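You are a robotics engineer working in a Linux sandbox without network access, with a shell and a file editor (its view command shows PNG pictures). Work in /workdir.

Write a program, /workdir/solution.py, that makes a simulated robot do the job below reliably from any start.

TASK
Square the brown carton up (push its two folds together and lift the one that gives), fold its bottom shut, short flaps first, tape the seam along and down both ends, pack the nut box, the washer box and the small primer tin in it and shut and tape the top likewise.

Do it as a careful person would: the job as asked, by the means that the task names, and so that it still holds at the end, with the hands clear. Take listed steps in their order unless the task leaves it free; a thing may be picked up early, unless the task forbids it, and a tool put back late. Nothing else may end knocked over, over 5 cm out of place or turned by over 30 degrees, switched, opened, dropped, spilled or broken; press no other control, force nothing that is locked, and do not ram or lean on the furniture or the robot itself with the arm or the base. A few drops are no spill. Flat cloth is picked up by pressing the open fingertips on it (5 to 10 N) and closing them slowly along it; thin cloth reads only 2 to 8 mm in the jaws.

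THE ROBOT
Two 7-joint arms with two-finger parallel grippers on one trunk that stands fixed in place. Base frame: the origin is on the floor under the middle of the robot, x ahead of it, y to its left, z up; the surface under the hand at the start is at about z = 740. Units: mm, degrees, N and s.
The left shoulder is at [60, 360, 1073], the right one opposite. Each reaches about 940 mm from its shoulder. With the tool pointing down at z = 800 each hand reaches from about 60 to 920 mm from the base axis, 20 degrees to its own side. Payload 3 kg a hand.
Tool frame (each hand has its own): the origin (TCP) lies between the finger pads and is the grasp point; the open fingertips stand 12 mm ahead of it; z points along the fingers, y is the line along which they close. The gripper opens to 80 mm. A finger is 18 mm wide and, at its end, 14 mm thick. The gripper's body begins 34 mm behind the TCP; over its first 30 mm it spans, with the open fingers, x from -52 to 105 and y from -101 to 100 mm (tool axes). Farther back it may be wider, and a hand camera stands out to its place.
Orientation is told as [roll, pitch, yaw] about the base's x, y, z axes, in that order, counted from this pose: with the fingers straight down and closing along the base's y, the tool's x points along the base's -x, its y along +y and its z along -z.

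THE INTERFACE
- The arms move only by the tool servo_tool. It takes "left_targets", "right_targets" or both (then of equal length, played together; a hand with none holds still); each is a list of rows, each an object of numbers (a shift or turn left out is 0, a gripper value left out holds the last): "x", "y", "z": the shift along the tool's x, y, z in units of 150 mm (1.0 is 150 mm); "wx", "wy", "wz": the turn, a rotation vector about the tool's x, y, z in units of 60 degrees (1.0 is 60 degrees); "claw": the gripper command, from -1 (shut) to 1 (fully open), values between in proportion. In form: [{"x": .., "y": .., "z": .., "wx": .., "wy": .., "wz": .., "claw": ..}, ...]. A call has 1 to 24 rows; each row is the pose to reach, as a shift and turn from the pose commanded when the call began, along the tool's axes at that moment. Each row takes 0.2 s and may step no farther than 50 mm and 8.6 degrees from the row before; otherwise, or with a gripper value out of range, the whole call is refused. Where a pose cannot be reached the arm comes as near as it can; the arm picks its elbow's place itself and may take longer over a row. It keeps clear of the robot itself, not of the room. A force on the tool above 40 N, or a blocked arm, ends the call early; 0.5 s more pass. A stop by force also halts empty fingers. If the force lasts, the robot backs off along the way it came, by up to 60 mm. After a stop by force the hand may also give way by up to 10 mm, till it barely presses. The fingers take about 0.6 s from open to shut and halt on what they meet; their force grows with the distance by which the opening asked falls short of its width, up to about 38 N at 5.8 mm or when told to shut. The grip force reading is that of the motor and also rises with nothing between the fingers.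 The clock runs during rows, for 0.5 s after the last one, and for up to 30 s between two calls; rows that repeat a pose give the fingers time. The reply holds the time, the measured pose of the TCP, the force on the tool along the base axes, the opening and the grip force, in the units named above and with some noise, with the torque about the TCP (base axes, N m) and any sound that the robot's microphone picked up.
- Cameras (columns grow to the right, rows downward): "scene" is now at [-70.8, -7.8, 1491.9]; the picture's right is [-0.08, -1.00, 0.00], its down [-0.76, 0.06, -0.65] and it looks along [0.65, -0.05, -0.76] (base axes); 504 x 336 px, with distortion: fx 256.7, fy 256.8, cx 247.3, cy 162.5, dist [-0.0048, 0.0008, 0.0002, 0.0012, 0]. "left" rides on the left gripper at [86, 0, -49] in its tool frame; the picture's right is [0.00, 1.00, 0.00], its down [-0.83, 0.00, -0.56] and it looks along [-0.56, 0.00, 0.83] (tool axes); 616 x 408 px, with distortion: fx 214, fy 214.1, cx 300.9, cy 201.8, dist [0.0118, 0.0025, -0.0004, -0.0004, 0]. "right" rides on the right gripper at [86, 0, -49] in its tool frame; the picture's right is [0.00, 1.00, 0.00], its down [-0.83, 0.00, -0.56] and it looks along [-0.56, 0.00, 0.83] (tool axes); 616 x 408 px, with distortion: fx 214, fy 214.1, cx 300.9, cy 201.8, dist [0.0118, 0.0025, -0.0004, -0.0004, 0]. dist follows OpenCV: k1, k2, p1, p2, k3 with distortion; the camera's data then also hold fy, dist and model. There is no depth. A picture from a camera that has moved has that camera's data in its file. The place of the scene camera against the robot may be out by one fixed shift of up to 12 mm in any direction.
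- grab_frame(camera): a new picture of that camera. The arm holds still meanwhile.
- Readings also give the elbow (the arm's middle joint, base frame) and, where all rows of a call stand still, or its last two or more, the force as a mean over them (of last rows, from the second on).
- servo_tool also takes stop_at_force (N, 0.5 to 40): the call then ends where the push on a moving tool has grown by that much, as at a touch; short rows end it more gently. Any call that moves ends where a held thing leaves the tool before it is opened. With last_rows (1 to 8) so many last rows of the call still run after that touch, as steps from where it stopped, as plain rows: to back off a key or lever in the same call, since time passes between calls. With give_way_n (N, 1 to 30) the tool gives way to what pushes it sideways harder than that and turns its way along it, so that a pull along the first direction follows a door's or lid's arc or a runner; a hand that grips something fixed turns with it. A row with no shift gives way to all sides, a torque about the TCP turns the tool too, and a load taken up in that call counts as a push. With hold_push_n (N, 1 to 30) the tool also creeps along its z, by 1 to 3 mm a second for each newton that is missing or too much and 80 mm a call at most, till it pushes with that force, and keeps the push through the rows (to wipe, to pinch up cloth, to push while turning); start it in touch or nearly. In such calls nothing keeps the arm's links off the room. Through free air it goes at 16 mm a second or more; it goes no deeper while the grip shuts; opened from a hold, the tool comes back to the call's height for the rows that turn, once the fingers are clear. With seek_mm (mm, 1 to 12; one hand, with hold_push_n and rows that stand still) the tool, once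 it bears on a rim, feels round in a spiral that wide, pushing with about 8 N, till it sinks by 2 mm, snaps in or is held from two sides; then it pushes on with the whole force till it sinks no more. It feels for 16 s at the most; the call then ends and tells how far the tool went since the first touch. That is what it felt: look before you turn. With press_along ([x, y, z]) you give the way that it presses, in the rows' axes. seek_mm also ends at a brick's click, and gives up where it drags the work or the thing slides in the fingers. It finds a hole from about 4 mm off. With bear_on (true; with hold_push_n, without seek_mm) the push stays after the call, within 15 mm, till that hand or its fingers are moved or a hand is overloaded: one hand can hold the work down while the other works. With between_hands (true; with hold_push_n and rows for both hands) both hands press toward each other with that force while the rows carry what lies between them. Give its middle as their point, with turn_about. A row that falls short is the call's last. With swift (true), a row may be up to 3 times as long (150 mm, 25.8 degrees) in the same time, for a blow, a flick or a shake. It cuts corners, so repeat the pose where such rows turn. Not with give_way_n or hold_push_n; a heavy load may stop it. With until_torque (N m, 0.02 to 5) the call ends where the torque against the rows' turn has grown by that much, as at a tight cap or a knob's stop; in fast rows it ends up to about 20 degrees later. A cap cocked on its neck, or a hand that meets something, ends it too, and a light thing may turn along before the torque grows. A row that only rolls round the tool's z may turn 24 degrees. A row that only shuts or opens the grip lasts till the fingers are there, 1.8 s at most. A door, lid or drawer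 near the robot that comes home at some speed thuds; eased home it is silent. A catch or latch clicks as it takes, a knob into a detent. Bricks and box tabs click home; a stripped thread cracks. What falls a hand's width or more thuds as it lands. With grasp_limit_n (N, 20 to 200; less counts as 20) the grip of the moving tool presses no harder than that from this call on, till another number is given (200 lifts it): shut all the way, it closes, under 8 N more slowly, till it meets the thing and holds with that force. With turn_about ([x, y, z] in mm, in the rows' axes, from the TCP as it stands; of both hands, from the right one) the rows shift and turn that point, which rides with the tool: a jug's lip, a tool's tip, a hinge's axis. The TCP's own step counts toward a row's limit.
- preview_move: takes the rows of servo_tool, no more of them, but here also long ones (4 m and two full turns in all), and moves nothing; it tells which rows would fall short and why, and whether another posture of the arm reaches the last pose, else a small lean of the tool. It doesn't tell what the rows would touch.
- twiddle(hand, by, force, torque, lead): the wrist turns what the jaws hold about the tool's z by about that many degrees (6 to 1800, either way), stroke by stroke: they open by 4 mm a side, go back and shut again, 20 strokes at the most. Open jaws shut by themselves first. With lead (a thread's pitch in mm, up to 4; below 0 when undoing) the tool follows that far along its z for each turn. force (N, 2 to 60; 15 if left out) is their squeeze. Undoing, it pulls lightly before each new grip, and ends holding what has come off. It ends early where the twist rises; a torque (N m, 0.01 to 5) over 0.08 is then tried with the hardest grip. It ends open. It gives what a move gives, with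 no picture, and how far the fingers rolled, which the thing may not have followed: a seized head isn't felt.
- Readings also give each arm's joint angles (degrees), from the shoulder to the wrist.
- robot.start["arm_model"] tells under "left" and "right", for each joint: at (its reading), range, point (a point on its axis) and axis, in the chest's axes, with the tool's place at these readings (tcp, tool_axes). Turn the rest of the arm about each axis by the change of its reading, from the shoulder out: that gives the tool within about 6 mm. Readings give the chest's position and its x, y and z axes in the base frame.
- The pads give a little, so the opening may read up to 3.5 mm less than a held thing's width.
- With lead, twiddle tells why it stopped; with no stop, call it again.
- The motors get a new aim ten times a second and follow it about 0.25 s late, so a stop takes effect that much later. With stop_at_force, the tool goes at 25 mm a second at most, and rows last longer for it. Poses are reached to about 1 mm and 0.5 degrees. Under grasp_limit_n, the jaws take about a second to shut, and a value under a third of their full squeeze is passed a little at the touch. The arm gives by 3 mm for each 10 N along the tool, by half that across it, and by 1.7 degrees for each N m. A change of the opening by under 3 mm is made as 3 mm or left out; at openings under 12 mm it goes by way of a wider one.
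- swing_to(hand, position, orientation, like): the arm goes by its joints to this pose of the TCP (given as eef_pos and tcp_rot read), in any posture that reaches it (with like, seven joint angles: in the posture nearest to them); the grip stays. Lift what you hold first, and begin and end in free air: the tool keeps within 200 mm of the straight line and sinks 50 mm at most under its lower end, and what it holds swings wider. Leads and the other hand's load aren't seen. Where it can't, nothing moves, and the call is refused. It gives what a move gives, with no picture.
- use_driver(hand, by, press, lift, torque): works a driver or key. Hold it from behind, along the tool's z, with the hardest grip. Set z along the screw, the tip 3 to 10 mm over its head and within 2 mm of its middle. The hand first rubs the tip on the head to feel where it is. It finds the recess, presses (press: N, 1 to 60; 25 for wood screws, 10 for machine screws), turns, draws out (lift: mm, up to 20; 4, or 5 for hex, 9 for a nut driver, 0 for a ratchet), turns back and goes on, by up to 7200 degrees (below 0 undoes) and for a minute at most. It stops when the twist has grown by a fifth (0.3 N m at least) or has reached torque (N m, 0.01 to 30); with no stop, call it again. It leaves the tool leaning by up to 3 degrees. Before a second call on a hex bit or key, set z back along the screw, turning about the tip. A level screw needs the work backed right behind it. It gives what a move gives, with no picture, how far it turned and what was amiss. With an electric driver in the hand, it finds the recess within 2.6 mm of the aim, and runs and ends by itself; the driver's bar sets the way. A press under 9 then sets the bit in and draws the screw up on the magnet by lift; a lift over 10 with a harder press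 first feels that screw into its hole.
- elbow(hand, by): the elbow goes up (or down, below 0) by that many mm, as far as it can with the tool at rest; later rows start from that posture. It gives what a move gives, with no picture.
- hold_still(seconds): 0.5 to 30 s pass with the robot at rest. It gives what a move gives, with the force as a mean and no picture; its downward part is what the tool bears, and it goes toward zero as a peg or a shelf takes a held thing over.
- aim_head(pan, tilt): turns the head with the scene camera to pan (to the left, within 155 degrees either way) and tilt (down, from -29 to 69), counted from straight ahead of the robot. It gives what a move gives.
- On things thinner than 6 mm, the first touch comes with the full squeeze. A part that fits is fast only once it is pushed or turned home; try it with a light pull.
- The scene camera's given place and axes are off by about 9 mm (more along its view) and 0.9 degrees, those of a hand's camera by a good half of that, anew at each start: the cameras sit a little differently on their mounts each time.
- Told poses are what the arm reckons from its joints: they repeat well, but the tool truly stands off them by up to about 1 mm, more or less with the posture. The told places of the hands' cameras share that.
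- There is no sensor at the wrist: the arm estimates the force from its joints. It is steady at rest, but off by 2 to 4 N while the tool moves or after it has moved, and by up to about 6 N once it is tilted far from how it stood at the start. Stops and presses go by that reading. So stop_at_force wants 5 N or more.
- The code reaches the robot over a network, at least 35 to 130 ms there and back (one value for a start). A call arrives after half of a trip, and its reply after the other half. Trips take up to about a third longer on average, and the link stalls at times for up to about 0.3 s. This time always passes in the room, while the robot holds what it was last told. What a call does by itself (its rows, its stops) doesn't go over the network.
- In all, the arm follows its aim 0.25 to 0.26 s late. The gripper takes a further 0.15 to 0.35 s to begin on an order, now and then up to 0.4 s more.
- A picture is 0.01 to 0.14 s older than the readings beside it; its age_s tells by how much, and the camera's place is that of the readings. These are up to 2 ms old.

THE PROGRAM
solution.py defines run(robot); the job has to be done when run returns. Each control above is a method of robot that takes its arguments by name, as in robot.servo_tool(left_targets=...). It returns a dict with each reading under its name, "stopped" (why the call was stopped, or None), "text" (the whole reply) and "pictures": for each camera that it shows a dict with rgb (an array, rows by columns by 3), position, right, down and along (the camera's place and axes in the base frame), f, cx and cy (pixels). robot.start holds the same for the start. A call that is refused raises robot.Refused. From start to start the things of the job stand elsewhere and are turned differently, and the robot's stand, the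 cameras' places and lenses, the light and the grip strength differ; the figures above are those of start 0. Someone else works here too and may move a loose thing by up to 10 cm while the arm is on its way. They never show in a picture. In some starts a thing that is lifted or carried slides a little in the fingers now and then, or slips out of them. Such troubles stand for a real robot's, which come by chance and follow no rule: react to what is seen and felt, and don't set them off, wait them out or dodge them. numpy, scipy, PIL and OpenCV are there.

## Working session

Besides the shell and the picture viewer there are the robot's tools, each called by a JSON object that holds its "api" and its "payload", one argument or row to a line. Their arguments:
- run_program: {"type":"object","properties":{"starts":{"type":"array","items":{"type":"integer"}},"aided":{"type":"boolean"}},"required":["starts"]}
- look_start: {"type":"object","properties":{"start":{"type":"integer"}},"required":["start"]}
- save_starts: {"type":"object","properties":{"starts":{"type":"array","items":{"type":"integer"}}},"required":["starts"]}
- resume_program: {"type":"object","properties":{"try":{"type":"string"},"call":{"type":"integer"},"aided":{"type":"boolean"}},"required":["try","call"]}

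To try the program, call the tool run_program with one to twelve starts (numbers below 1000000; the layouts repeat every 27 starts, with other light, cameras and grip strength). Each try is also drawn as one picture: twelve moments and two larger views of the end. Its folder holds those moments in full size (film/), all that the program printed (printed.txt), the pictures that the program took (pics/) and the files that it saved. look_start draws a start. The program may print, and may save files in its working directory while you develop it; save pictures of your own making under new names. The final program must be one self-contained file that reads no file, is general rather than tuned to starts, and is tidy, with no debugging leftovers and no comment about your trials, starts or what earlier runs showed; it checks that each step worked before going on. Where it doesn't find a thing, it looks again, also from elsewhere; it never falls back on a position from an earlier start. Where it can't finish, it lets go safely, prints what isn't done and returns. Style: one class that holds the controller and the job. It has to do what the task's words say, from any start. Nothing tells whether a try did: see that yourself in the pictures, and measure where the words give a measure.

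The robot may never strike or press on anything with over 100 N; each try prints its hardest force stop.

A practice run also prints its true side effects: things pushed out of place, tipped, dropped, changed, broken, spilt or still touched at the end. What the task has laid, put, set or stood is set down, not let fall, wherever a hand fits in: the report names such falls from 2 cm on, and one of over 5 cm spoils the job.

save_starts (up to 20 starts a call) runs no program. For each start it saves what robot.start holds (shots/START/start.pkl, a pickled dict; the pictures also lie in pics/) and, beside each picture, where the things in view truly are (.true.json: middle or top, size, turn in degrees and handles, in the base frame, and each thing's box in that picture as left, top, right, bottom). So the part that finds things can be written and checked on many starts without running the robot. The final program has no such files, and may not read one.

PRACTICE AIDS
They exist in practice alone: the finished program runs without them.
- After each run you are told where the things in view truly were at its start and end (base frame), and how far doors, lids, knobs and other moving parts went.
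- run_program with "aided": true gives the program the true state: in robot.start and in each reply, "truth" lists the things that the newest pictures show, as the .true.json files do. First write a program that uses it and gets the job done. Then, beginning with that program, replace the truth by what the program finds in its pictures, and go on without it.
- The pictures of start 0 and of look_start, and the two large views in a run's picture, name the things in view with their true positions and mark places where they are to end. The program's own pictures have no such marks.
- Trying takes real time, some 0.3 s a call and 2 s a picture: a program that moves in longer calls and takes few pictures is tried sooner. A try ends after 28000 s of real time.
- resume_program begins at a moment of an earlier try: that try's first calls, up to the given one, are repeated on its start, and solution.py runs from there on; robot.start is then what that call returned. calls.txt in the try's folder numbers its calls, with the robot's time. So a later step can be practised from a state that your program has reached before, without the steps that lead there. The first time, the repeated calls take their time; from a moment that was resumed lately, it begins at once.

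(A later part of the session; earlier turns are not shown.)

View /workdir/pics/a.png

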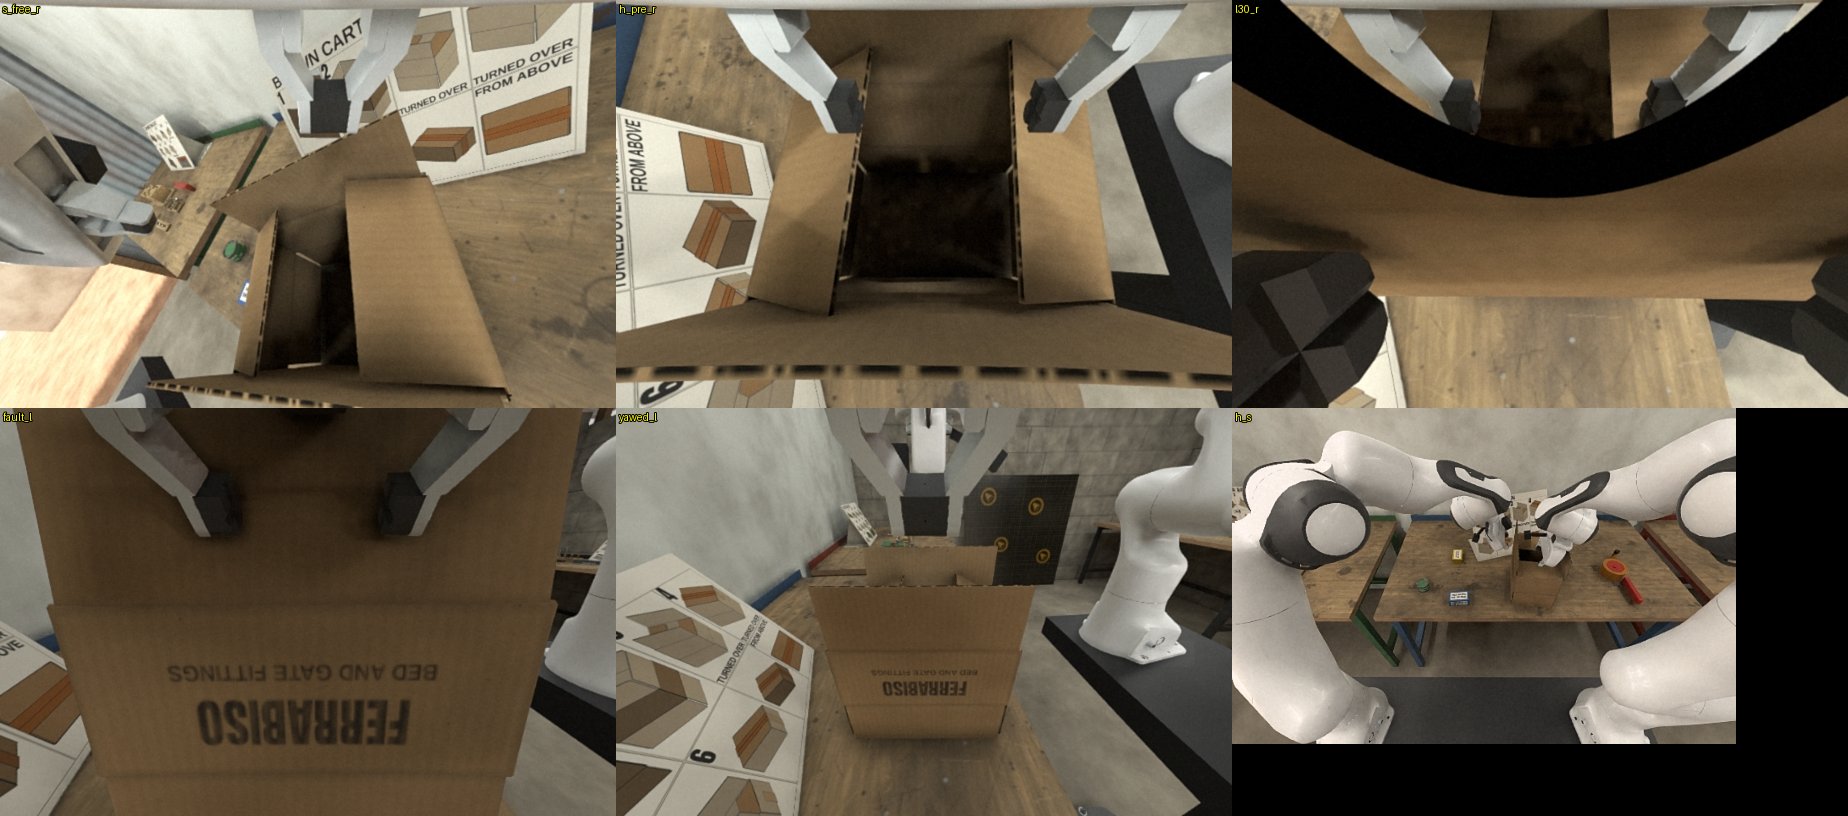

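```bash
cd /workdir; cat dev/base.py; cat dev/lib2.py; cat dev/p3.py; cat dev/p2.py; cat dev/mk.sh; cat dev/log.sh
```

```text
import json, time
import numpy as np
import cv2
from scipy.spatial.transform import Rotation as Rot

R0 = np.diag([-1.0, 1.0, -1.0])
HANDS = ("left", "right")
np.set_printoptions(precision=1, suppress=True, linewidth=200)

def V(*a): return np.array(a, float)
def unit(v): v = np.asarray(v, float); return v / np.linalg.norm(v)
def rot(axis, deg): return Rot.from_rotvec(unit(axis) * np.radians(deg)).as_matrix()
X, Y, Z = np.eye(3)
def frame(z, x=None, y=None):
    z = unit(z)
    if x is not None:
        x = unit(np.asarray(x, float) - z * np.dot(x, z)); y = np.cross(z, x)
    else:
        y = unit(np.asarray(y, float) - z * np.dot(y, z)); x = np.cross(y, z)
    return np.column_stack([x, y, z])
def rpy(r): return Rot.from_euler("xyz", r, degrees=True).as_matrix() @ R0

ARM = {'left': {'at': [10.9, 10.74, 4.7, 116.72, -1.11, 52.64, 16.13], 'range': [[-164.0, 164.0], [-99.0, 99.0], [-164.0, 164.0], [6.0, 174.0], [-164.0, 164.0], [-33.0, 179.0], [-209.0, 119.0]], 'point': [[60.0, 360.0, 0.0], [60.0, 360.0, 0.0], [117.8, 348.9, 310.5], [195.9, 326.9, 295.1], [537.3, 229.5, 127.4], [537.3, 229.5, 127.4], [621.8, 205.0, 20.3]], 'axis': [[0.0, 0.0, -1.0], [0.1891, 0.982, 0.0], [-0.183, 0.0352, -0.9825], [0.2675, 0.9634, -0.0153], [-0.7628, 0.2214, 0.6076], [0.2789, 0.9603, 0.0002], [0.0008, -0.0004, 1.0]], 'slides': [False, False, False, False, False, False, False], 'tcp': [621.7, 205.0, -79.7], 'tool_axes': [[-1.0, 0.0011, 0.0008], [0.0011, 1.0, 0.0004], [-0.0008, 0.0004, -1.0]]}, 'right': {'at': [5.58, -24.02, 4.6, 141.77, 2.13, 62.26, 8.78], 'range': [[-164.0, 164.0], [-99.0, 99.0], [-164.0, 164.0], [6.0, 174.0], [-164.0, 164.0], [-33.0, 179.0], [-209.0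, 119.0]], 'point': [[60.0, -360.0, 0.0], [60.0, -360.0, 0.0], [-68.0, -372.5, 288.6], [6.1, -358.6, 322.1], [379.3, -297.8, 215.9], [379.3, -297.8, 215.9], [466.1, -284.3, 108.8]], 'axis': [[0.0, 0.0, 1.0], [-0.0972, 0.9953, 0.0], [-0.4052, -0.0396, 0.9134], [-0.1698, 0.9849, -0.0327], [0.8742, 0.1353, -0.4664], [-0.1528, 0.9883, 0.0002], [-0.0011, 0.0, -1.0]], 'slides': [False, False, False, False, False, False, False], 'tcp': [466.0, -284.3, 8.8], 'tool_axes': [[-1.0, -0.0002, 0.0011], [-0.0002, 1.0, 0.0], [-0.0011, 0.0, -1.0]]}}
class Fault(Exception): pass
class Base:
    strict = True
    mute = ("gun",)
    def __init__(self, robot):
        self.robot = robot
        self.r = robot.start
        self.cmd = {}
        self.truth = {}
        self.note(robot.start)
        self.sync()
    def note(self, r):
        if "left_eef_pos" in r: self.r = r
        if r.get("truth"):
            th = r["truth"]
            if isinstance(th, dict): th = th.get("things", [])
            for t in th: self.truth[t["name"]] = dict(t, t=r.get("time_s"))
        return r
    def pose(self, h): return np.array(self.r[h + "_eef_pos"], float), rpy(self.r[h + "_tcp_rot"])
    def force(self, h): return np.array(self.r[h + "_contact_force"], float)
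    def sync(self, hands=HANDS):
        for h in hands: self.cmd[h] = self.pose(h)
    def show(self, tag="", hands=HANDS):
        r = self.r
        s = f"[{r['time_s']:.1f}] {tag}"
        for h in hands:
            s += f"\n    {h[0]} p{V(*r[h+'_eef_pos'])} e{self.pose(h)[0]-self.cmd[h][0]} r{V(*r[h+'_tcp_rot'])} F{V(*r[h+'_contact_force'])} T{r[h+'_ft_torque']} o{r[h+'_opening']} g{r[h+'_grip_force']} q{[round(a) for a in r[h+'_joint angles']]}"
        known = ("time_s", "left_", "right_", "chest", "head")
        extra = [l for l in r["text"].split("\n") if l.strip() and not l.startswith(known) and "joints allow" not in l and not l.startswith("stopped in row")]
        if r.get("stopped"): s += f"\n    STOPPED {r['stopped'][:110]}"
        if extra: s += "\n    " + " | ".join(extra)[:600]
        print(s)
    def row(self, h, p, R, opening=None):
        p0, Rc = self.cmd[h]
        d = Rc.T @ (p - p0) / 150.0
        w = Rot.from_matrix(Rc.T @ R).as_rotvec(degrees=True) / 60.0
        row = dict(zip(("x", "y", "z", "wx", "wy", "wz"), map(float, [*d, *w])))
        if opening is not None: row["claw"] = float(np.clip(opening / 40.0 - 1, -1, 1))
        return row
    def move(self, left=None, right=None, step=40.0, turn=7.5, opening=None, **kw):
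        """left/right: a pose or a list of poses (p, R); both lists equally long."""
        ways = {h: ([w] if isinstance(w, tuple) else list(w)) for h, w in (("left", left), ("right", right)) if w is not None}
        n = max(len(w) for w in ways.values())
        fine = {h: [] for h in ways}
        last = {h: self.cmd[h] for h in ways}
        for i in range(n):
            k = 1; seg = {}
            for h, w in ways.items():
                p, R = w[min(i, len(w) - 1)]
                p = last[h][0] if p is None else np.asarray(p, float)
                R = last[h][1] if R is None else R
                rv = Rot.from_matrix(last[h][1].T @ R).as_rotvec()
                k = max(k, int(np.ceil(np.linalg.norm(p - last[h][0]) / step - 1e-6)), int(np.ceil(np.degrees(np.linalg.norm(rv)) / turn - 1e-6)))
                seg[h] = (p, R, rv)
            for h, (p, R, rv) in seg.items():
                for j in range(1, k + 1):
                    fine[h].append((last[h][0] + (p - last[h][0]) * j / k, last[h][1] @ Rot.from_rotvec(rv * j / k).as_matrix()))
                last[h] = (p, R)
        total = len(next(iter(fine.values())))
        for a in range(0, total, 24):
            args = {}
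            for h in fine:
                o = opening.get(h) if isinstance(opening, dict) else opening
                args[h + "_targets"] = [self.row(h, p, R, o) for p, R in fine[h][a:a + 24]]
            r = self.note(self.robot.servo_tool(**args, **kw))
            if self.strict and ("out of reach" in r["text"] or (r["stopped"] and "stop_at_force" not in kw)):
                self.show("FAULT"); self.state("fault", ("scene", "left", "right"), True); raise Fault()
            if r["stopped"] or "out of reach" in r["text"] or any(k in kw for k in ("give_way_n", "hold_push_n")):
                self.sync(list(fine))
                if r["stopped"]: return r
            else:
                for h in fine: self.cmd[h] = fine[h][a:a + 24][-1]
        return r
    def go(self, h, p=None, R=None, **kw): return self.move(**{h: (p, R)}, **kw)
    def grip(self, h, opening, **kw): return self.move(**{h: [self.cmd[h]] * 2}, opening=opening, **kw)
    def swing(self, h, p, R, like=None):
        o = Rot.from_matrix(R @ R0.T).as_euler("xyz", degrees=True)
        kw = {} if like is None else dict(like=[float(a) for a in like])
        r = self.note(self.robot.swing_to(hand=h, position=[float(a) for a in p], orientation=[float(a) for a in o], **kw))
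        self.sync([h]); return r
    def snap(self, cam, name=None):
        r = self.note(self.robot.grab_frame(camera=cam))
        pic = r["pictures"][cam]
        if name:
            cv2.imwrite(name + ".png", pic["rgb"][:, :, ::-1])
            json.dump({k: np.asarray(v).tolist() for k, v in pic.items() if k != "rgb"} | {"truth": r.get("truth")}, open(name + ".json", "w"))
        return pic
    def cam_pose(self, at, target, xhint):
        """Tool pose that puts the hand camera at `at`, looking at `target`."""
        along = unit(np.asarray(target, float) - at)
        C = frame(along, x=xhint)
        R = C @ rot(Y, 34.1)
        return np.asarray(at, float) - R @ V(86, 0, -49), R
    def state(self, tag="", cams=("scene",), save=False):
        seen = {}
        for cam in cams:
            r = self.robot.grab_frame(camera=cam); self.note(r)
            for t in r.get("truth") or []: seen[t["name"]] = t
            if save:
                pic = r["pictures"][cam]; name = tag.replace(" ", "_") + "_" + cam[0]
                cv2.imwrite(name + ".png", pic["rgb"][:, :, ::-1])
                json.dump({k: np.asarray(v).tolist() for k, v in pic.items() if k != "rgb"} | {"truth": r.get("truth")}, open(name + ".json", "w"))
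        ang = " ".join(f"{''.join(w[0] for w in k.split()[2:4]).upper()}={t['now']:.0f}" for k, t in sorted(seen.items(), key=lambda a: a[0].split()[::-1]) if "now" in t)
        oth = " ".join(f"{k.split()[-1]}:{[int(a) for a in t.get('centre', t.get('top'))]} y{t.get('yaw')} t{t.get('tilt')}" for k, t in seen.items() if "now" not in t and not any(w in k for w in ("box", "tin", "leaflet", *self.mute)))
        print(f"   TRUE {tag}: {ang} | {oth}")
        return seen
    def fk(self, h, q):
        m = ARM[h]; R = np.eye(3); t = V(0, 0, 1073); pts = []; ax = []
        for a, p, th in zip(np.array(m["axis"]), np.array(m["point"]), np.radians(q - np.array(m["at"]))):
            pts.append(R @ p + t); ax.append(R @ a)
            Ri = cv2.Rodrigues(a * th)[0]
            t = R @ (p - Ri @ p) + t; R = R @ Ri
        return R @ V(*m["tcp"]) + t, R @ np.array(m["tool_axes"]).T, np.array(pts), np.array(ax)
    def ik(self, h, p, R):
        lo, hi = np.array(ARM[h]["range"]).T; mid, half = (lo + hi) / 2, (hi - lo) / 2
        w = p - 210 * R[:, 2] - ARM[h]["point"][0]; best = None
        for q5 in (0, 110, -110):
            sign = ARM[h]["axis"][0][2]
            q = V(sign * np.degrees(np.arctan2(w[1], w[0])), 20, 0, 110, q5, 70, -45)
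            T = self.fk(h, q)[1]
            x = Rot.align_vectors(T[:, 2], R[:, 2])[0].apply(R[:, 0])
            q[6] = np.clip(q[6] + sign * np.degrees(np.arctan2(x @ T[:, 1], x @ T[:, 0])), lo[6], hi[6])
            for k in range(60):
                P, T, pts, ax = self.fk(h, q)
                e = np.r_[(p - P) / 300, cv2.Rodrigues(R @ T.T)[0].ravel()]
                J = np.vstack([np.cross(ax, P - pts).T / 300, ax.T])
                Ji = J.T @ np.linalg.inv(J @ J.T + 1e-3 * np.eye(6))
                s = (q - mid) / half
                g = -0.25 * (s ** 5 + V(0, 0, 0.25, 0, 0, 0, 0) * s) * (k < 50)
                d = Ji @ e + g - Ji @ J @ g
                q = np.clip(q + np.degrees(d) * min(1, 0.25 / (np.abs(d).max() + 1e-9)), lo, hi)
            cost = 100 * np.linalg.norm(e) + np.sum(s ** 6) + 0.75 * s[2] ** 2
            if best is None or cost < best[0]: best = cost, q
        return best[1]
    def reach(self, h, pose):
        q = self.ik(h, *pose); r = self.swing(h, *pose, like=q)
        if r["stopped"] or np.abs(q - r[h + "_joint angles"]).max() > 30: print("swing", h, q, r[h + "_joint angles"], r["stopped"])
        if r["stopped"] and self.strict: self.state("fault", ("scene", "left", "right"), True); raise Fault()
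        return r
def cs(a): return np.cos(np.radians(a)), np.sin(np.radians(a))
def line(b, tag, cams=("scene",), save=True, q=False):
    r = b.r
    print(f"[{r['time_s']:.0f}] {tag} FL{b.force('left')} FR{b.force('right')}", f"qL{[round(a) for a in r['left_joint angles']]} qR{[round(a) for a in r['right_joint angles']]}" if q else "",
          *[l[:110] for l in r["text"].split("\n") if l.strip() and not l.startswith(("time_s", "left_", "right_", "chest", "head", "stops so")) and "joints allow" not in l])
    if cams: return b.state(tag, cams, save)
def open_tube(b, over=150):
    C = b.truth["brown carton"]; c = V(*C["centre"]); c[2] = 740
    u = rot(Z, C["yaw"]) @ X; n = rot(Z, C["yaw"]) @ Y
    RL = frame(-Z, x=-u); RR = frame(-Z, x=-n)
    def poses(a, sq=None, lift=0):
        c_, s = cs(a)
        base = c + np.interp(a, [20, 60], [0, 50]) * u + 3.3 * Z
        if sq is None: sq = np.interp(a, [2, 7, 15, 35], [11, 11, 5, 0])
        Rr = rot(n, np.interp(a, [10, 50, 75, 115], [11, 5, 1.5, -2])) @ RR
        r = 170 - np.interp(a, [15, 35, 80, 92, 110, 130], [0, 3, 3, 4, 4, 1]) + lift
        pr = base + 120 * u + r * (c_ * u + s * Z) - sq * u - np.interp(a, [2, 20], [1.2, 0]) * Z - Rr @ V(0, -40, 12.4)
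        Rl = rot(n, -8) @ RL
        if a <= 60: pl = base - 120 * u + (sq - 2.5 * s) * u + np.interp(a, [10, 20], [-1.5, 0.5]) * Z - Rl @ V(-9, 0, 12.4)
        else: pl = base - 120 * u + 70 * (c_ * u + s * Z) + 3.3 * (c_ * Z - s * u) - Rl @ V(-52, 0, -44)
        return (pl, Rl), (pr, Rr)
    L, R = poses(2, -8)
    b.move(left=[(L[0] + 80 * Z, L[1]), (L[0] + 20 * Z, L[1])], right=[(R[0] + 80 * Z, R[1]), (R[0] + 20 * Z, R[1])], opening=dict(left=50, right=80))
    b.move(left=L, right=R, step=7); line(b, "down", ())
    L, R = poses(2); b.move(left=L, right=R, step=4); line(b, "squeeze", ())
    def to(a0, a):
        P = [poses(x) for x in np.linspace(a0, a, max(3, int(abs(a - a0) / 3)))]
        b.move(left=[p[0] for p in P], right=[p[1] for p in P], step=12); line(b, f"a{a}", ("right",))
    to(2, 20); to(20, 60); to(60, 80); to(80, 92)
    L = b.cmd["left"]
    b.move(left=[(L[0] - 10 * u, L[1]), (L[0] - 20 * u + 50 * Z, L[1]), (L[0] - 220 * u + 150 * Z, L[1])]); line(b, "alone", ("left",))
    b.move(right=[poses(a)[1] for a in np.linspace(92, over, 15)]); line(b, "over", ("left",))
    b.move(right=[poses(a, lift=np.interp(a, [85, 110, 130], [15, 7, 0]))[1] for a in np.linspace(over, 85, 15)])
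    b.go("right", b.cmd["right"][0] + 60 * Z); line(b, "rest", ("left", "scene"))
def wall_pose(at, inward, xdir, gam):
    """fingertips on a wall; gam>0 leans the camera toward the wall"""
    R = frame(inward, x=xdir) @ rot(Y, -gam)
    return at - inward * (11 * cs(gam)[0] + 9 * abs(cs(gam)[1])) + xdir * 11 * cs(gam)[1], R
def stand_up(b, goal, yaw1):
    C = b.truth["brown carton"]; m0 = V(*C["centre"]); m0[2] = 740 + 88.3; yaw0 = C["yaw"]
    def hands(m, yaw, pitch, gap):
        K = rot(Z, yaw) @ rot(X, -pitch); out = {}
        for h, sg in (("left", -1), ("right", 1)):
            p, R = wall_pose(V(sg * (123.3 + gap), 0, 15), -sg * X, cs(40)[0] * Z - cs(40)[1] * Y, 15)
            out[h] = (m + K @ p, K @ R)
        return out
    def path(W, **kw):
        P = [hands(*w) for w in W]
        return b.move(left=[p["left"] for p in P], right=[p["right"] for p in P], **kw)
    path([(m0 + 200 * Z, yaw0, 0, 70), (m0, yaw0, 0, 60)], opening=60); line(b, "beside", ("left",), q=True)
    path([(m0, yaw0, 0, -5)], step=8); line(b, "hold", ("scene",), q=True)
    m1 = np.r_[goal, 740 + 137.3]
    def at(a):
        m = m0 + (m1 - m0) * a / 90; m[2] = 740 + 88.3 * cs(a)[0] + 137.3 * cs(a)[1] + 12
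        return m, yaw0 + (yaw1 - yaw0) * a / 90, a, -5
    path([at(a) for a in np.linspace(0, 90, 16)], step=25); line(b, "turned", ("scene",), q=True)
    path([(m1, yaw1, 90, -5), (m1, yaw1, 90, 5), (m1, yaw1, 90, 15)], step=5)
    path([(m1, yaw1, 90, 60), (m1 + 200 * Z, yaw1, 60, 60)]); line(b, "stood", ("scene", "left", "right"), q=True)
def tip_on(at, normal, R, opening=0.0):
    k = np.clip(-(normal @ R) / 0.12, -1, 1)
    return at - R @ V(9 * k[0], (opening / 2 + 14) * k[1], 12.4), R
def true_carton(b, cams=("scene", "left", "right")):
    for cam in cams:
        t = {t["name"]: t for t in b.robot.grab_frame(camera=cam)["truth"]}
        if "brown carton inside" in t:
            I = t["brown carton inside"]; return V(*I["top"]), I["yaw"]
def flap_point(m, out, half, height, a, r):
    c, s = cs(a); N = c * out + s * Z
    return m + half * out + height * Z + r * (c * Z - s * out) + 3.3 * N, N
def turn_carton(b, m0, yaw0, m1, yaw1):
    def P(k, up=0):
        u = rot(Z, yaw0 + (yaw1 - yaw0) * k) @ X; d = np.cross(Z, u)
        return m0 + (m1 - m0) * k - 86.6 * d + (123 + up) * Z, frame(-Z, x=-u)
    u = rot(Z, yaw1) @ X; d = np.cross(Z, u)
    b.reach('left', (m1 + 200 * d + 220 * Z, rot(u, -25) @ frame(-Z, x=d))); b.reach('right', P(0, 90))
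    b.move(right=[P(0, 80), P(0, 30), P(0)], opening=60)
    b.grip("right", 0); b.move(right=[P(k) for k in np.linspace(0, 1, 12)]); b.grip("right", 50); b.move(right=P(1, 70)); line(b, "yawed", ("left",), q=True)
def fold_short(b, m, u, over=128):
    d = np.cross(Z, u)
    def P(sg, a, back=0, up=0):
        R = rot(d, sg * np.interp(a, [0, 20, 50, 70, 95, 125], [0, 10, 28, 38, 38, 32])) @ frame(-Z, x=-d)
        at, N = flap_point(m + 26 * d, sg * u, 120, 47, a, np.interp(a, [40, 60, 90, 125], [72, 58, 50, 42]))
        p, R = tip_on(at, N, R)
        return p + back * sg * u + up * Z, R
    def path(W, **kw): return b.move(left=[P(-1, *w) for w in W], right=[P(1, *w) for w in W], **kw)
    b.reach('left', P(-1, 0, 50, 90)); b.reach('right', P(1, 0, 50, 90))
    path([(0, 30, 70), (0, 30, 0), (0, 8, 0)], opening=0); line(b, "s_pre", ("scene",), q=True)
    for a0, a1 in ((0, 50), (50, 90), (90, over)):
        path([(a,) for a in np.linspace(a0, a1, 9)]); line(b, f"s{a1}", ("scene", "right"), q=True)
    path([(100,), (85,), (70, 4, 10), (60, 8, 40), (60, 20, 110)]); line(b, "s_free", ("scene", "right"))
def fold_long(b, m, u):
    d = np.cross(Z, u)
    def F(sg, a, back=0, up=0):
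        R = rot(u, -sg * (35 if sg > 0 else 48)) @ frame(-Z, x=d)
        at, N = flap_point(m, sg * d, 85, 50.5, a, np.interp(a, [0, 30, 55, 90], [84, 62, 52, 52]))
        p, R = tip_on(at, N, R)
        return p + back * sg * d + up * Z, R
    b.move(left=[F(1, 0, 50, 90), F(1, 0, 30)], opening=60)
    R = rot(u, 20) @ frame(-Z, x=d)
    def H(h): return tip_on(m - 14 * d + (50.3 + h) * Z, Z, R)
    b.reach('right', H(140)); b.move(right=[H(120), H(55)], opening=80); line(b, "h_pre", ("right",))
    b.move(right=H(-11), step=8); line(b, "h", ("right", "scene"), q=True)
    for a0, a1 in ((0, 30), (30, 70)):
        b.move(left=[F(1, a) for a in np.linspace(a0, a1, 8)]); line(b, f"l{a1}", ("scene", "right"), q=True)
    b.move(right=[H(20), H(130), F(-1, 0, 50, 90), F(-1, 0, 30), F(-1, 0, 8)], opening=60)
    b.move(left=[F(1, a) for a in np.linspace(70, 97, 5)]); line(b, "l90", ("scene", "right"), q=True)
    for a0, a1 in ((0, 30), (30, 93)):
        b.move(right=[F(-1, a) for a in np.linspace(a0, a1, 10)]); line(b, f"r{a1}", ("scene", "right"), q=True)
    W = [(75, 0, 3), (60, 0, 6), (45, 10, 10), (45, 60, 80)]
    b.move(left=[F(1, *w) for w in W], right=[F(-1, *w) for w in W]); line(b, "l_free", ("scene", "right", "left"))
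def run(robot):
    b = Base(robot)
    m = V(562, -225, 876.5); u = rot(Z, -5) @ X
    fold_long(b, m, u)
def run(robot):
    b = Base(robot)
    open_tube(b)
    stand_up(b, V(560, -170), -65)
#!/bin/bash
# builds solution.py from the given dev files and pads the printed tail
cd /workdir
cat "$@" > solution.py
cat >> solution.py <<'EOT'

_run = run
def run(robot):
    try:
        _run(robot)
    except Fault:
        pass
    except Exception:
        import traceback; print(traceback.format_exc()[-900:])
    finally:
        print("\n" * 2500)
EOT
date
#!/bin/bash
cd /workdir; R=$(ls -d runs/* | tail -1); grep . $R/printed.txt | sed 's/[A-Z][BT]=-\?0 //g; s/ tNone//; s/BW=[0-9]* //; s/\(LW=[0-9]* \)RW=[0-9]* /\1/; s/, /,/g; s/\[ */[/g; s/  */ /g' | cut -c1-${1:-260}; echo $R $(tail -1 $R/calls.txt) $(date +%T)
```

```bash
cd /workdir; cat dev/e7.py; cat dev/e8.py; cat dev/sheet.py; cat dev/vis.py; ls runs; ls runs/024_start6; ls runs/024_start6/pics; tail -20 runs/024_start6/calls.txt
```

```text
ROLLER = V(-179.5, -32.5, 0)
def gun_pose(c, T, phi):
    hd = np.cos(np.radians(phi)) * T + np.sin(np.radians(phi)) * Z
    R = frame(np.cross(T, Z), x=hd)
    return c - R @ ROLLER, R
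def run(robot):
    b = Base(robot)
    g = b.truth["red tape gun"]; h = V(*g["handles"][0]); G = rot(Z, g["yaw"]); h = h + G @ V(55, 0, 0)
    b.go("right", h + 100 * Z, G @ R0, opening=45)
    b.go("right", h, G @ R0); b.grip("right", 0); b.show("grip", ["right"]); b.state("grip", ["right"], True)
    b.go("right", h + 200 * Z, step=20); b.show("lift", ["right"]); b.state("lift", ["right", "scene"], True)
    T = -X; S = V(700, -240, 753.5 + 12)
    b.move(right=gun_pose(S + 40 * Z, T, 80), left=(V(630, -150, 820), rot(X, 20) @ frame(-Z, x=Y)), turn=5); b.show("up"); b.state("up", ["right", "scene"], True)
    b.move(left=(V(630, -150, 765), frame(-Z, x=Y)))
    b.move(left=(V(630, -150, 756), frame(-Z, x=Y)), step=3); b.show("hold")
    def line(tag):
        print(tag, "F", b.force("right"), "T", b.r["right_ft_torque"], "o", b.r["right_opening"], "roller", b.pose("right")[0] + b.pose("right")[1] @ ROLLER, b.r["stopped"], [l for l in b.r["text"].split("\n") if "sound" in l or "heard" in l]); b.snap("left", tag)
    b.move(right=gun_pose(S + 8 * Z, T, 80)); line("t0")
    F0 = b.force("right")
    for d in range(4, -14, -2):
        b.move(right=gun_pose(S + d * Z, T, 80)); print(d, b.force("right") - F0)
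        if (b.force("right") - F0)[2] > 5: break
    S = S + d * Z
    line("t1")
    for i, s in enumerate((15, 40, 80, 120)):
        b.move(right=gun_pose(S + s * T, T, 80), step=6); line(f"t{i+2}")
    b.state("drag", ["right"], True)
    for phi in (110, 125):
        b.move(right=[gun_pose(S + s * T, T, a) for a in np.linspace(phi - 30 if phi == 110 else 110, phi, 6)], step=10); line(f"u{phi}")
    b.move(right=gun_pose(S + (s + 10) * T + 30 * Z, T, 125), step=6); line("v1")
    b.state("end", ["right", "scene"], True)
ROLLER = V(-179.5, -32.5, 0)
def gun_pose(c, T, phi):
    hd = np.cos(np.radians(phi)) * T + np.sin(np.radians(phi)) * Z
    R = frame(np.cross(T, Z), x=hd)
    return c - R @ ROLLER, R
def run(robot):
    b = Base(robot)
    b.go("left", V(560, -10, 860))
    p, R = b.cam_pose(V(540, 30, 880), V(588, -162, 770), -Z)
    b.go("left", p, R); b.show("look")
    def line(tag):
        print(tag, "F", b.force("right"), "T", b.r["right_ft_torque"], "o", b.r["right_opening"], "roller", b.pose("right")[0] + b.pose("right")[1] @ ROLLER, b.r["stopped"], [l for l in b.r["text"].split("\n")[15:] if not l.startswith(("chest","head","right j"))]); b.snap("left", tag)
    T = rot(Z, 15) @ -X
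    for k, (S, phi, F) in enumerate([(V(610, -156, 750.5 + 12), 90, 6), (V(610, -156, 750.5 + 12), 80, 20), (V(610, -156, 750.5 + 12), 122, 6), (V(610, -156, 750.5 + 12), 50, 8)]):
        b.move(right=gun_pose(S + 40 * Z, T, phi))
        b.move(right=gun_pose(S + 6 * Z, T, phi), step=10)
        F0 = b.force("right")
        for d in range(2, -24, -2):
            b.move(right=gun_pose(S + d * Z, T, phi))
            if (b.force("right") - F0)[2] > F: break
        S = S + d * Z; print(d, F0)
        line(f"k{k}_0")
        b.move(right=gun_pose(S + 50 * T, T, phi), step=6); line(f"k{k}_1")
        b.move(right=gun_pose(S + 50 * T + 30 * Z, T, phi), step=6); line(f"k{k}_2")
import sys, os
from PIL import Image, ImageDraw
# usage: sheet.py out cols scale file...   (hand pictures are turned upright; file@l,t,r,b crops)
out, cols, sc = sys.argv[1], int(sys.argv[2]), float(sys.argv[3])
ims=[]
for f in sys.argv[4:]:
    crop=None
    if '@' in f: f,c=f.split('@'); crop=[int(a) for a in c.split(',')]
    if not os.path.exists(f): continue
    im=Image.open(f).convert('RGB')
    if im.size==(616,408): im=im.rotate(180)
    if crop: im=im.crop(crop)
    im=im.resize((int(im.width*sc),int(im.height*sc)),Image.LANCZOS)
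    ImageDraw.Draw(im).text((3,3),os.path.basename(f)[:-4],fill=(255,255,0),stroke_width=1,stroke_fill=(0,0,0))
    ims.append(im)
w=max(i.width for i in ims); h=max(i.height for i in ims)
W=Image.new('RGB',(w*cols,h*((len(ims)+cols-1)//cols)))
for i,im in enumerate(ims): W.paste(im,((i%cols)*w,(i//cols)*h))
W.save(out)
import json, numpy as np, cv2
def load(path):
    path=path[:-4] if path.endswith('.png') else path
    c=json.load(open(path+'.json')); c['rgb']=cv2.imread(path+'.png')[:,:,::-1].copy()
    for k in ('position','right','down','along','dist'): c[k]=np.array(c[k],float)
    return c
def project(c,P):
    P=np.asarray(P,float)-c['position']
    z=P@c['along']; z=np.where(z>1,z,np.nan); x=P@c['right']/z; y=P@c['down']/z
    k1,k2,p1,p2,k3=c['dist']; r2=x*x+y*y; s=1+k1*r2+k2*r2*r2+k3*r2**3
    xd=x*s+2*p1*x*y+p2*(r2+2*x*x); yd=y*s+p1*(r2+2*y*y)+2*p2*x*y
    return np.stack([c['f']*xd+c['cx'],c['fy']*yd+c['cy']],-1)
def ray(c,uv):
    K=np.array([[c['f'],0,c['cx']],[0,c['fy'],c['cy']],[0,0,1]])
    n=cv2.undistortPoints(np.array(uv,float).reshape(-1,1,2),K,c['dist']).reshape(-1,2)
    return n[:,:1]*c['right']+n[:,1:]*c['down']+c['along']
def rectify(c,o,u,v,ur,vr,s,grid=None):
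    a=np.arange(ur[0],ur[1],1/s); b=np.arange(vr[1],vr[0],-1/s)
    P=np.asarray(o,float)+a[None,:,None]*np.asarray(u,float)+b[:,None,None]*np.asarray(v,float)
    uv=np.nan_to_num(project(c,P),nan=-10).astype(np.float32)
    im=cv2.remap(c['rgb'],uv[...,0],uv[...,1],cv2.INTER_CUBIC)
    if grid:
        ov=im.copy()
        for g in np.arange(np.ceil(ur[0]/grid)*grid,ur[1],grid):
            x=int(round((g-ur[0])*s)); cv2.line(ov,(x,0),(x,im.shape[0]),(0,255,255),1); cv2.putText(im,f'{g:.0f}',(x+2,12),0,0.4,(255,255,0))
        for g in np.arange(np.ceil(vr[0]/grid)*grid,vr[1],grid):
            y=int(round((vr[1]-g)*s)); cv2.line(ov,(0,y),(im.shape[1],y),(0,255,255),1); cv2.putText(im,f'{g:.0f}',(2,y-2),0,0.4,(255,255,0))
        im=cv2.addWeighted(im,0.75,ov,0.25,0)
    return im
def save(p,im): cv2.imwrite(p,np.ascontiguousarray(im[:,:,::-1]) if im.ndim==3 else im)
003_start1
004_start6
005_start6
006_start2
007_start6
008_start6
009_start6
010_start6
011_start6
012_start6
013_start6
014_start6
015_start6
016_start6
017_start6
018_start6
019_start6
020_start6
021_start6
022_start6
023_start6
024_start6
calls.txt
fault_l.json
fault_l.png
fault_r.json
fault_r.png
fault_s.json
fault_s.png
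film
film.png
h_pre_r.json
h_pre_r.png
h_r.json
h_r.png
h_s.json
h_s.png
l30_r.json
l30_r.png
l30_s.json
l30_s.png
pics
printed.txt
s128_r.json
s128_r.png
s128_s.json
s128_s.png
s50_r.json
s50_r.png
s50_s.json
s50_s.png
s90_r.json
s90_r.png
s90_s.json
s90_s.png
s_free_r.json
s_free_r.png
s_free_s.json
s_free_s.png
s_pre_s.json
s_pre_s.png
solution.py
yawed_l.json
yawed_l.png
041_scene.json
041_scene.png
043_scene.json
043_scene.png
044_right.json
044_right.png
046_scene.json
046_scene.png
047_right.json
047_right.png
049_scene.json
049_scene.png
050_right.json
050_right.png
052_scene.json
052_scene.png
053_right.json
053_right.png
063_left.json
063_left.png
068_right.json
068_right.png
070_right.json
070_right.png
071_scene.json
071_scene.png
073_scene.json
073_scene.png
074_right.json
074_right.png
076_scene.json
076_scene.png
077_left.json
077_left.png
078_right.json
078_right.png
47 67.1 s servo_tool
48 68.6 s servo_tool
49 71.6 s servo_tool
50 73.2 s servo_tool
51 74.1 s servo_tool
52 74.2 s grab_frame
53 76.0 s servo_tool
54 78.6 s swing_to
55 79.8 s servo_tool
56 79.8 s grab_frame
57 82.0 s servo_tool
58 82.1 s grab_frame
59 82.2 s grab_frame
60 84.3 s servo_tool
61 84.4 s grab_frame
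62 84.5 s grab_frame
63 87.3 s servo_tool
64 87.3 s grab_frame
65 87.4 s grab_frame
66 87.5 s grab_frame
```

```bash
cd /workdir; dev/log.sh | tail -22; python3 dev/sheet.py /tmp/s.png 3 0.9 runs/024_start6/{h_r,l30_r,fault_r,h_s,l30_s,fault_s,fault_l}.png; ls runs/024_start6/film
```

```text
 TRUE s50: LB=46 RB=48 BT=1 LW=89 | carton:[480,-205,876] y-65.0 t90 inside:[559,-169,921] y-65.0
[54] s90 FL[2.6 -3.6 5.4] FR[-1.9 4.9 3.8] qL[12,26,34,121,28,2,36] qR[-4,20,9,112,36,67,-40]
 TRUE s90: LB=84 RB=86 BT=1 LW=89 | carton:[481,-207,876] y-65.0 t90 inside:[559,-170,921] y-65.0
[56] s128 FL[3.8 -3.8 2.5] FR[-2. 8.3 1.6] qL[20,26,25,121,24,6,41] qR[-3,22,8,113,32,61,-39]
 TRUE s128: LB=121 RB=120 BT=1 FT=1 LW=89 | carton:[480,-207,876] y-65.0 t90 inside:[559,-170,921] y-65.0
[58] s_free FL[0.4 1.2 -1.5] FR[0.9 2.9 -0.9] 
 TRUE s_free: LB=62 RB=61 BT=1 FT=1 LW=89 | carton:[480,-207,876] y-65.0 t90 inside:[559,-170,921] y-65.0
[74] yawed FL[0.1 1.2 -2.7] FR[0.5 0.3 -0.8] qL[23,10,9,106,25,55,-76] qR[-5,-9,10,129,2,60,9]
 TRUE yawed: LB=61 RB=61 BT=1 LW=87 | carton:[552,-311,876] y-5.0 t90 inside:[560,-225,921] y-5.0
[80] h_pre FL[0.5 1.2 -2.4] FR[0.5 1.3 0. ] 
 TRUE h_pre: LB=61 RB=61 BT=1 LW=87 | carton:[552,-311,876] y-5.0 t90 inside:[560,-225,921] y-5.0
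[82] h FL[0.8 1.2 -2.9] FR[0.6 1.2 3.9] qL[28,21,10,107,42,41,-88] qR[-5,5,16,136,30,38,82]
 TRUE h: FB=-1 LB=92 RB=91 BT=1 FT=1 LW=88 | carton:[557,-312,876] y-5.0 t90 inside:[565,-226,921] y-5.0
[84] l30 FL[-0.6 7.6 0.8] FR[-0.8 -2.1 4. ] qL[32,27,11,99,38,39,-81] qR[-5,4,15,136,30,38,82]
 TRUE l30: BB=13 FB=-1 LB=95 RB=93 BT=1 FT=6 LW=88 | carton:[555,-327,876] y-5.0 t87 inside:[563,-243,925] y-5.0
[87.3] FAULT
 l p[570.4 -181.8 984.9] e[4.6 -22.9 -11.1] r[0.4 -36.3 -95.4] F[-0.3 5. 2.1] T[-0.04,0.16,0.02] o59.9 g0.0 q[18,34,30,97,24,33,-73]
 r p[558.8 -249.6 933.2] e[-0.3 -14.9 -3.3] r[-0.8 21.5 -96.8] F[1. -1.2 -0.4] T[-0.14,0.18,0.0] o79.9 g0.0 q[-6,5,15,136,33,38,79]
 STOPPED stopped in row 8 (left hand): the force on the tool passed its limit at 48 N (the readings are from after the 
 stops so far: 3,the hardest at 59 N
 TRUE fault: BB=6 FB=-1 LB=102 RB=100 BT=1 FT=7 LW=88 | carton:[552,-357,875] y-5.0 t85 inside:[560,-275,927] y-5.0
runs/024_start6 66 87.5 s grab_frame 06:16:48
00_39s.png
01_45s.png
02_49s.png
03_54s.png
04_57s.png
05_59s.png
06_66s.png
07_72s.png
08_79s.png
09_84s.png
10_87s.png
11_88s.png
```

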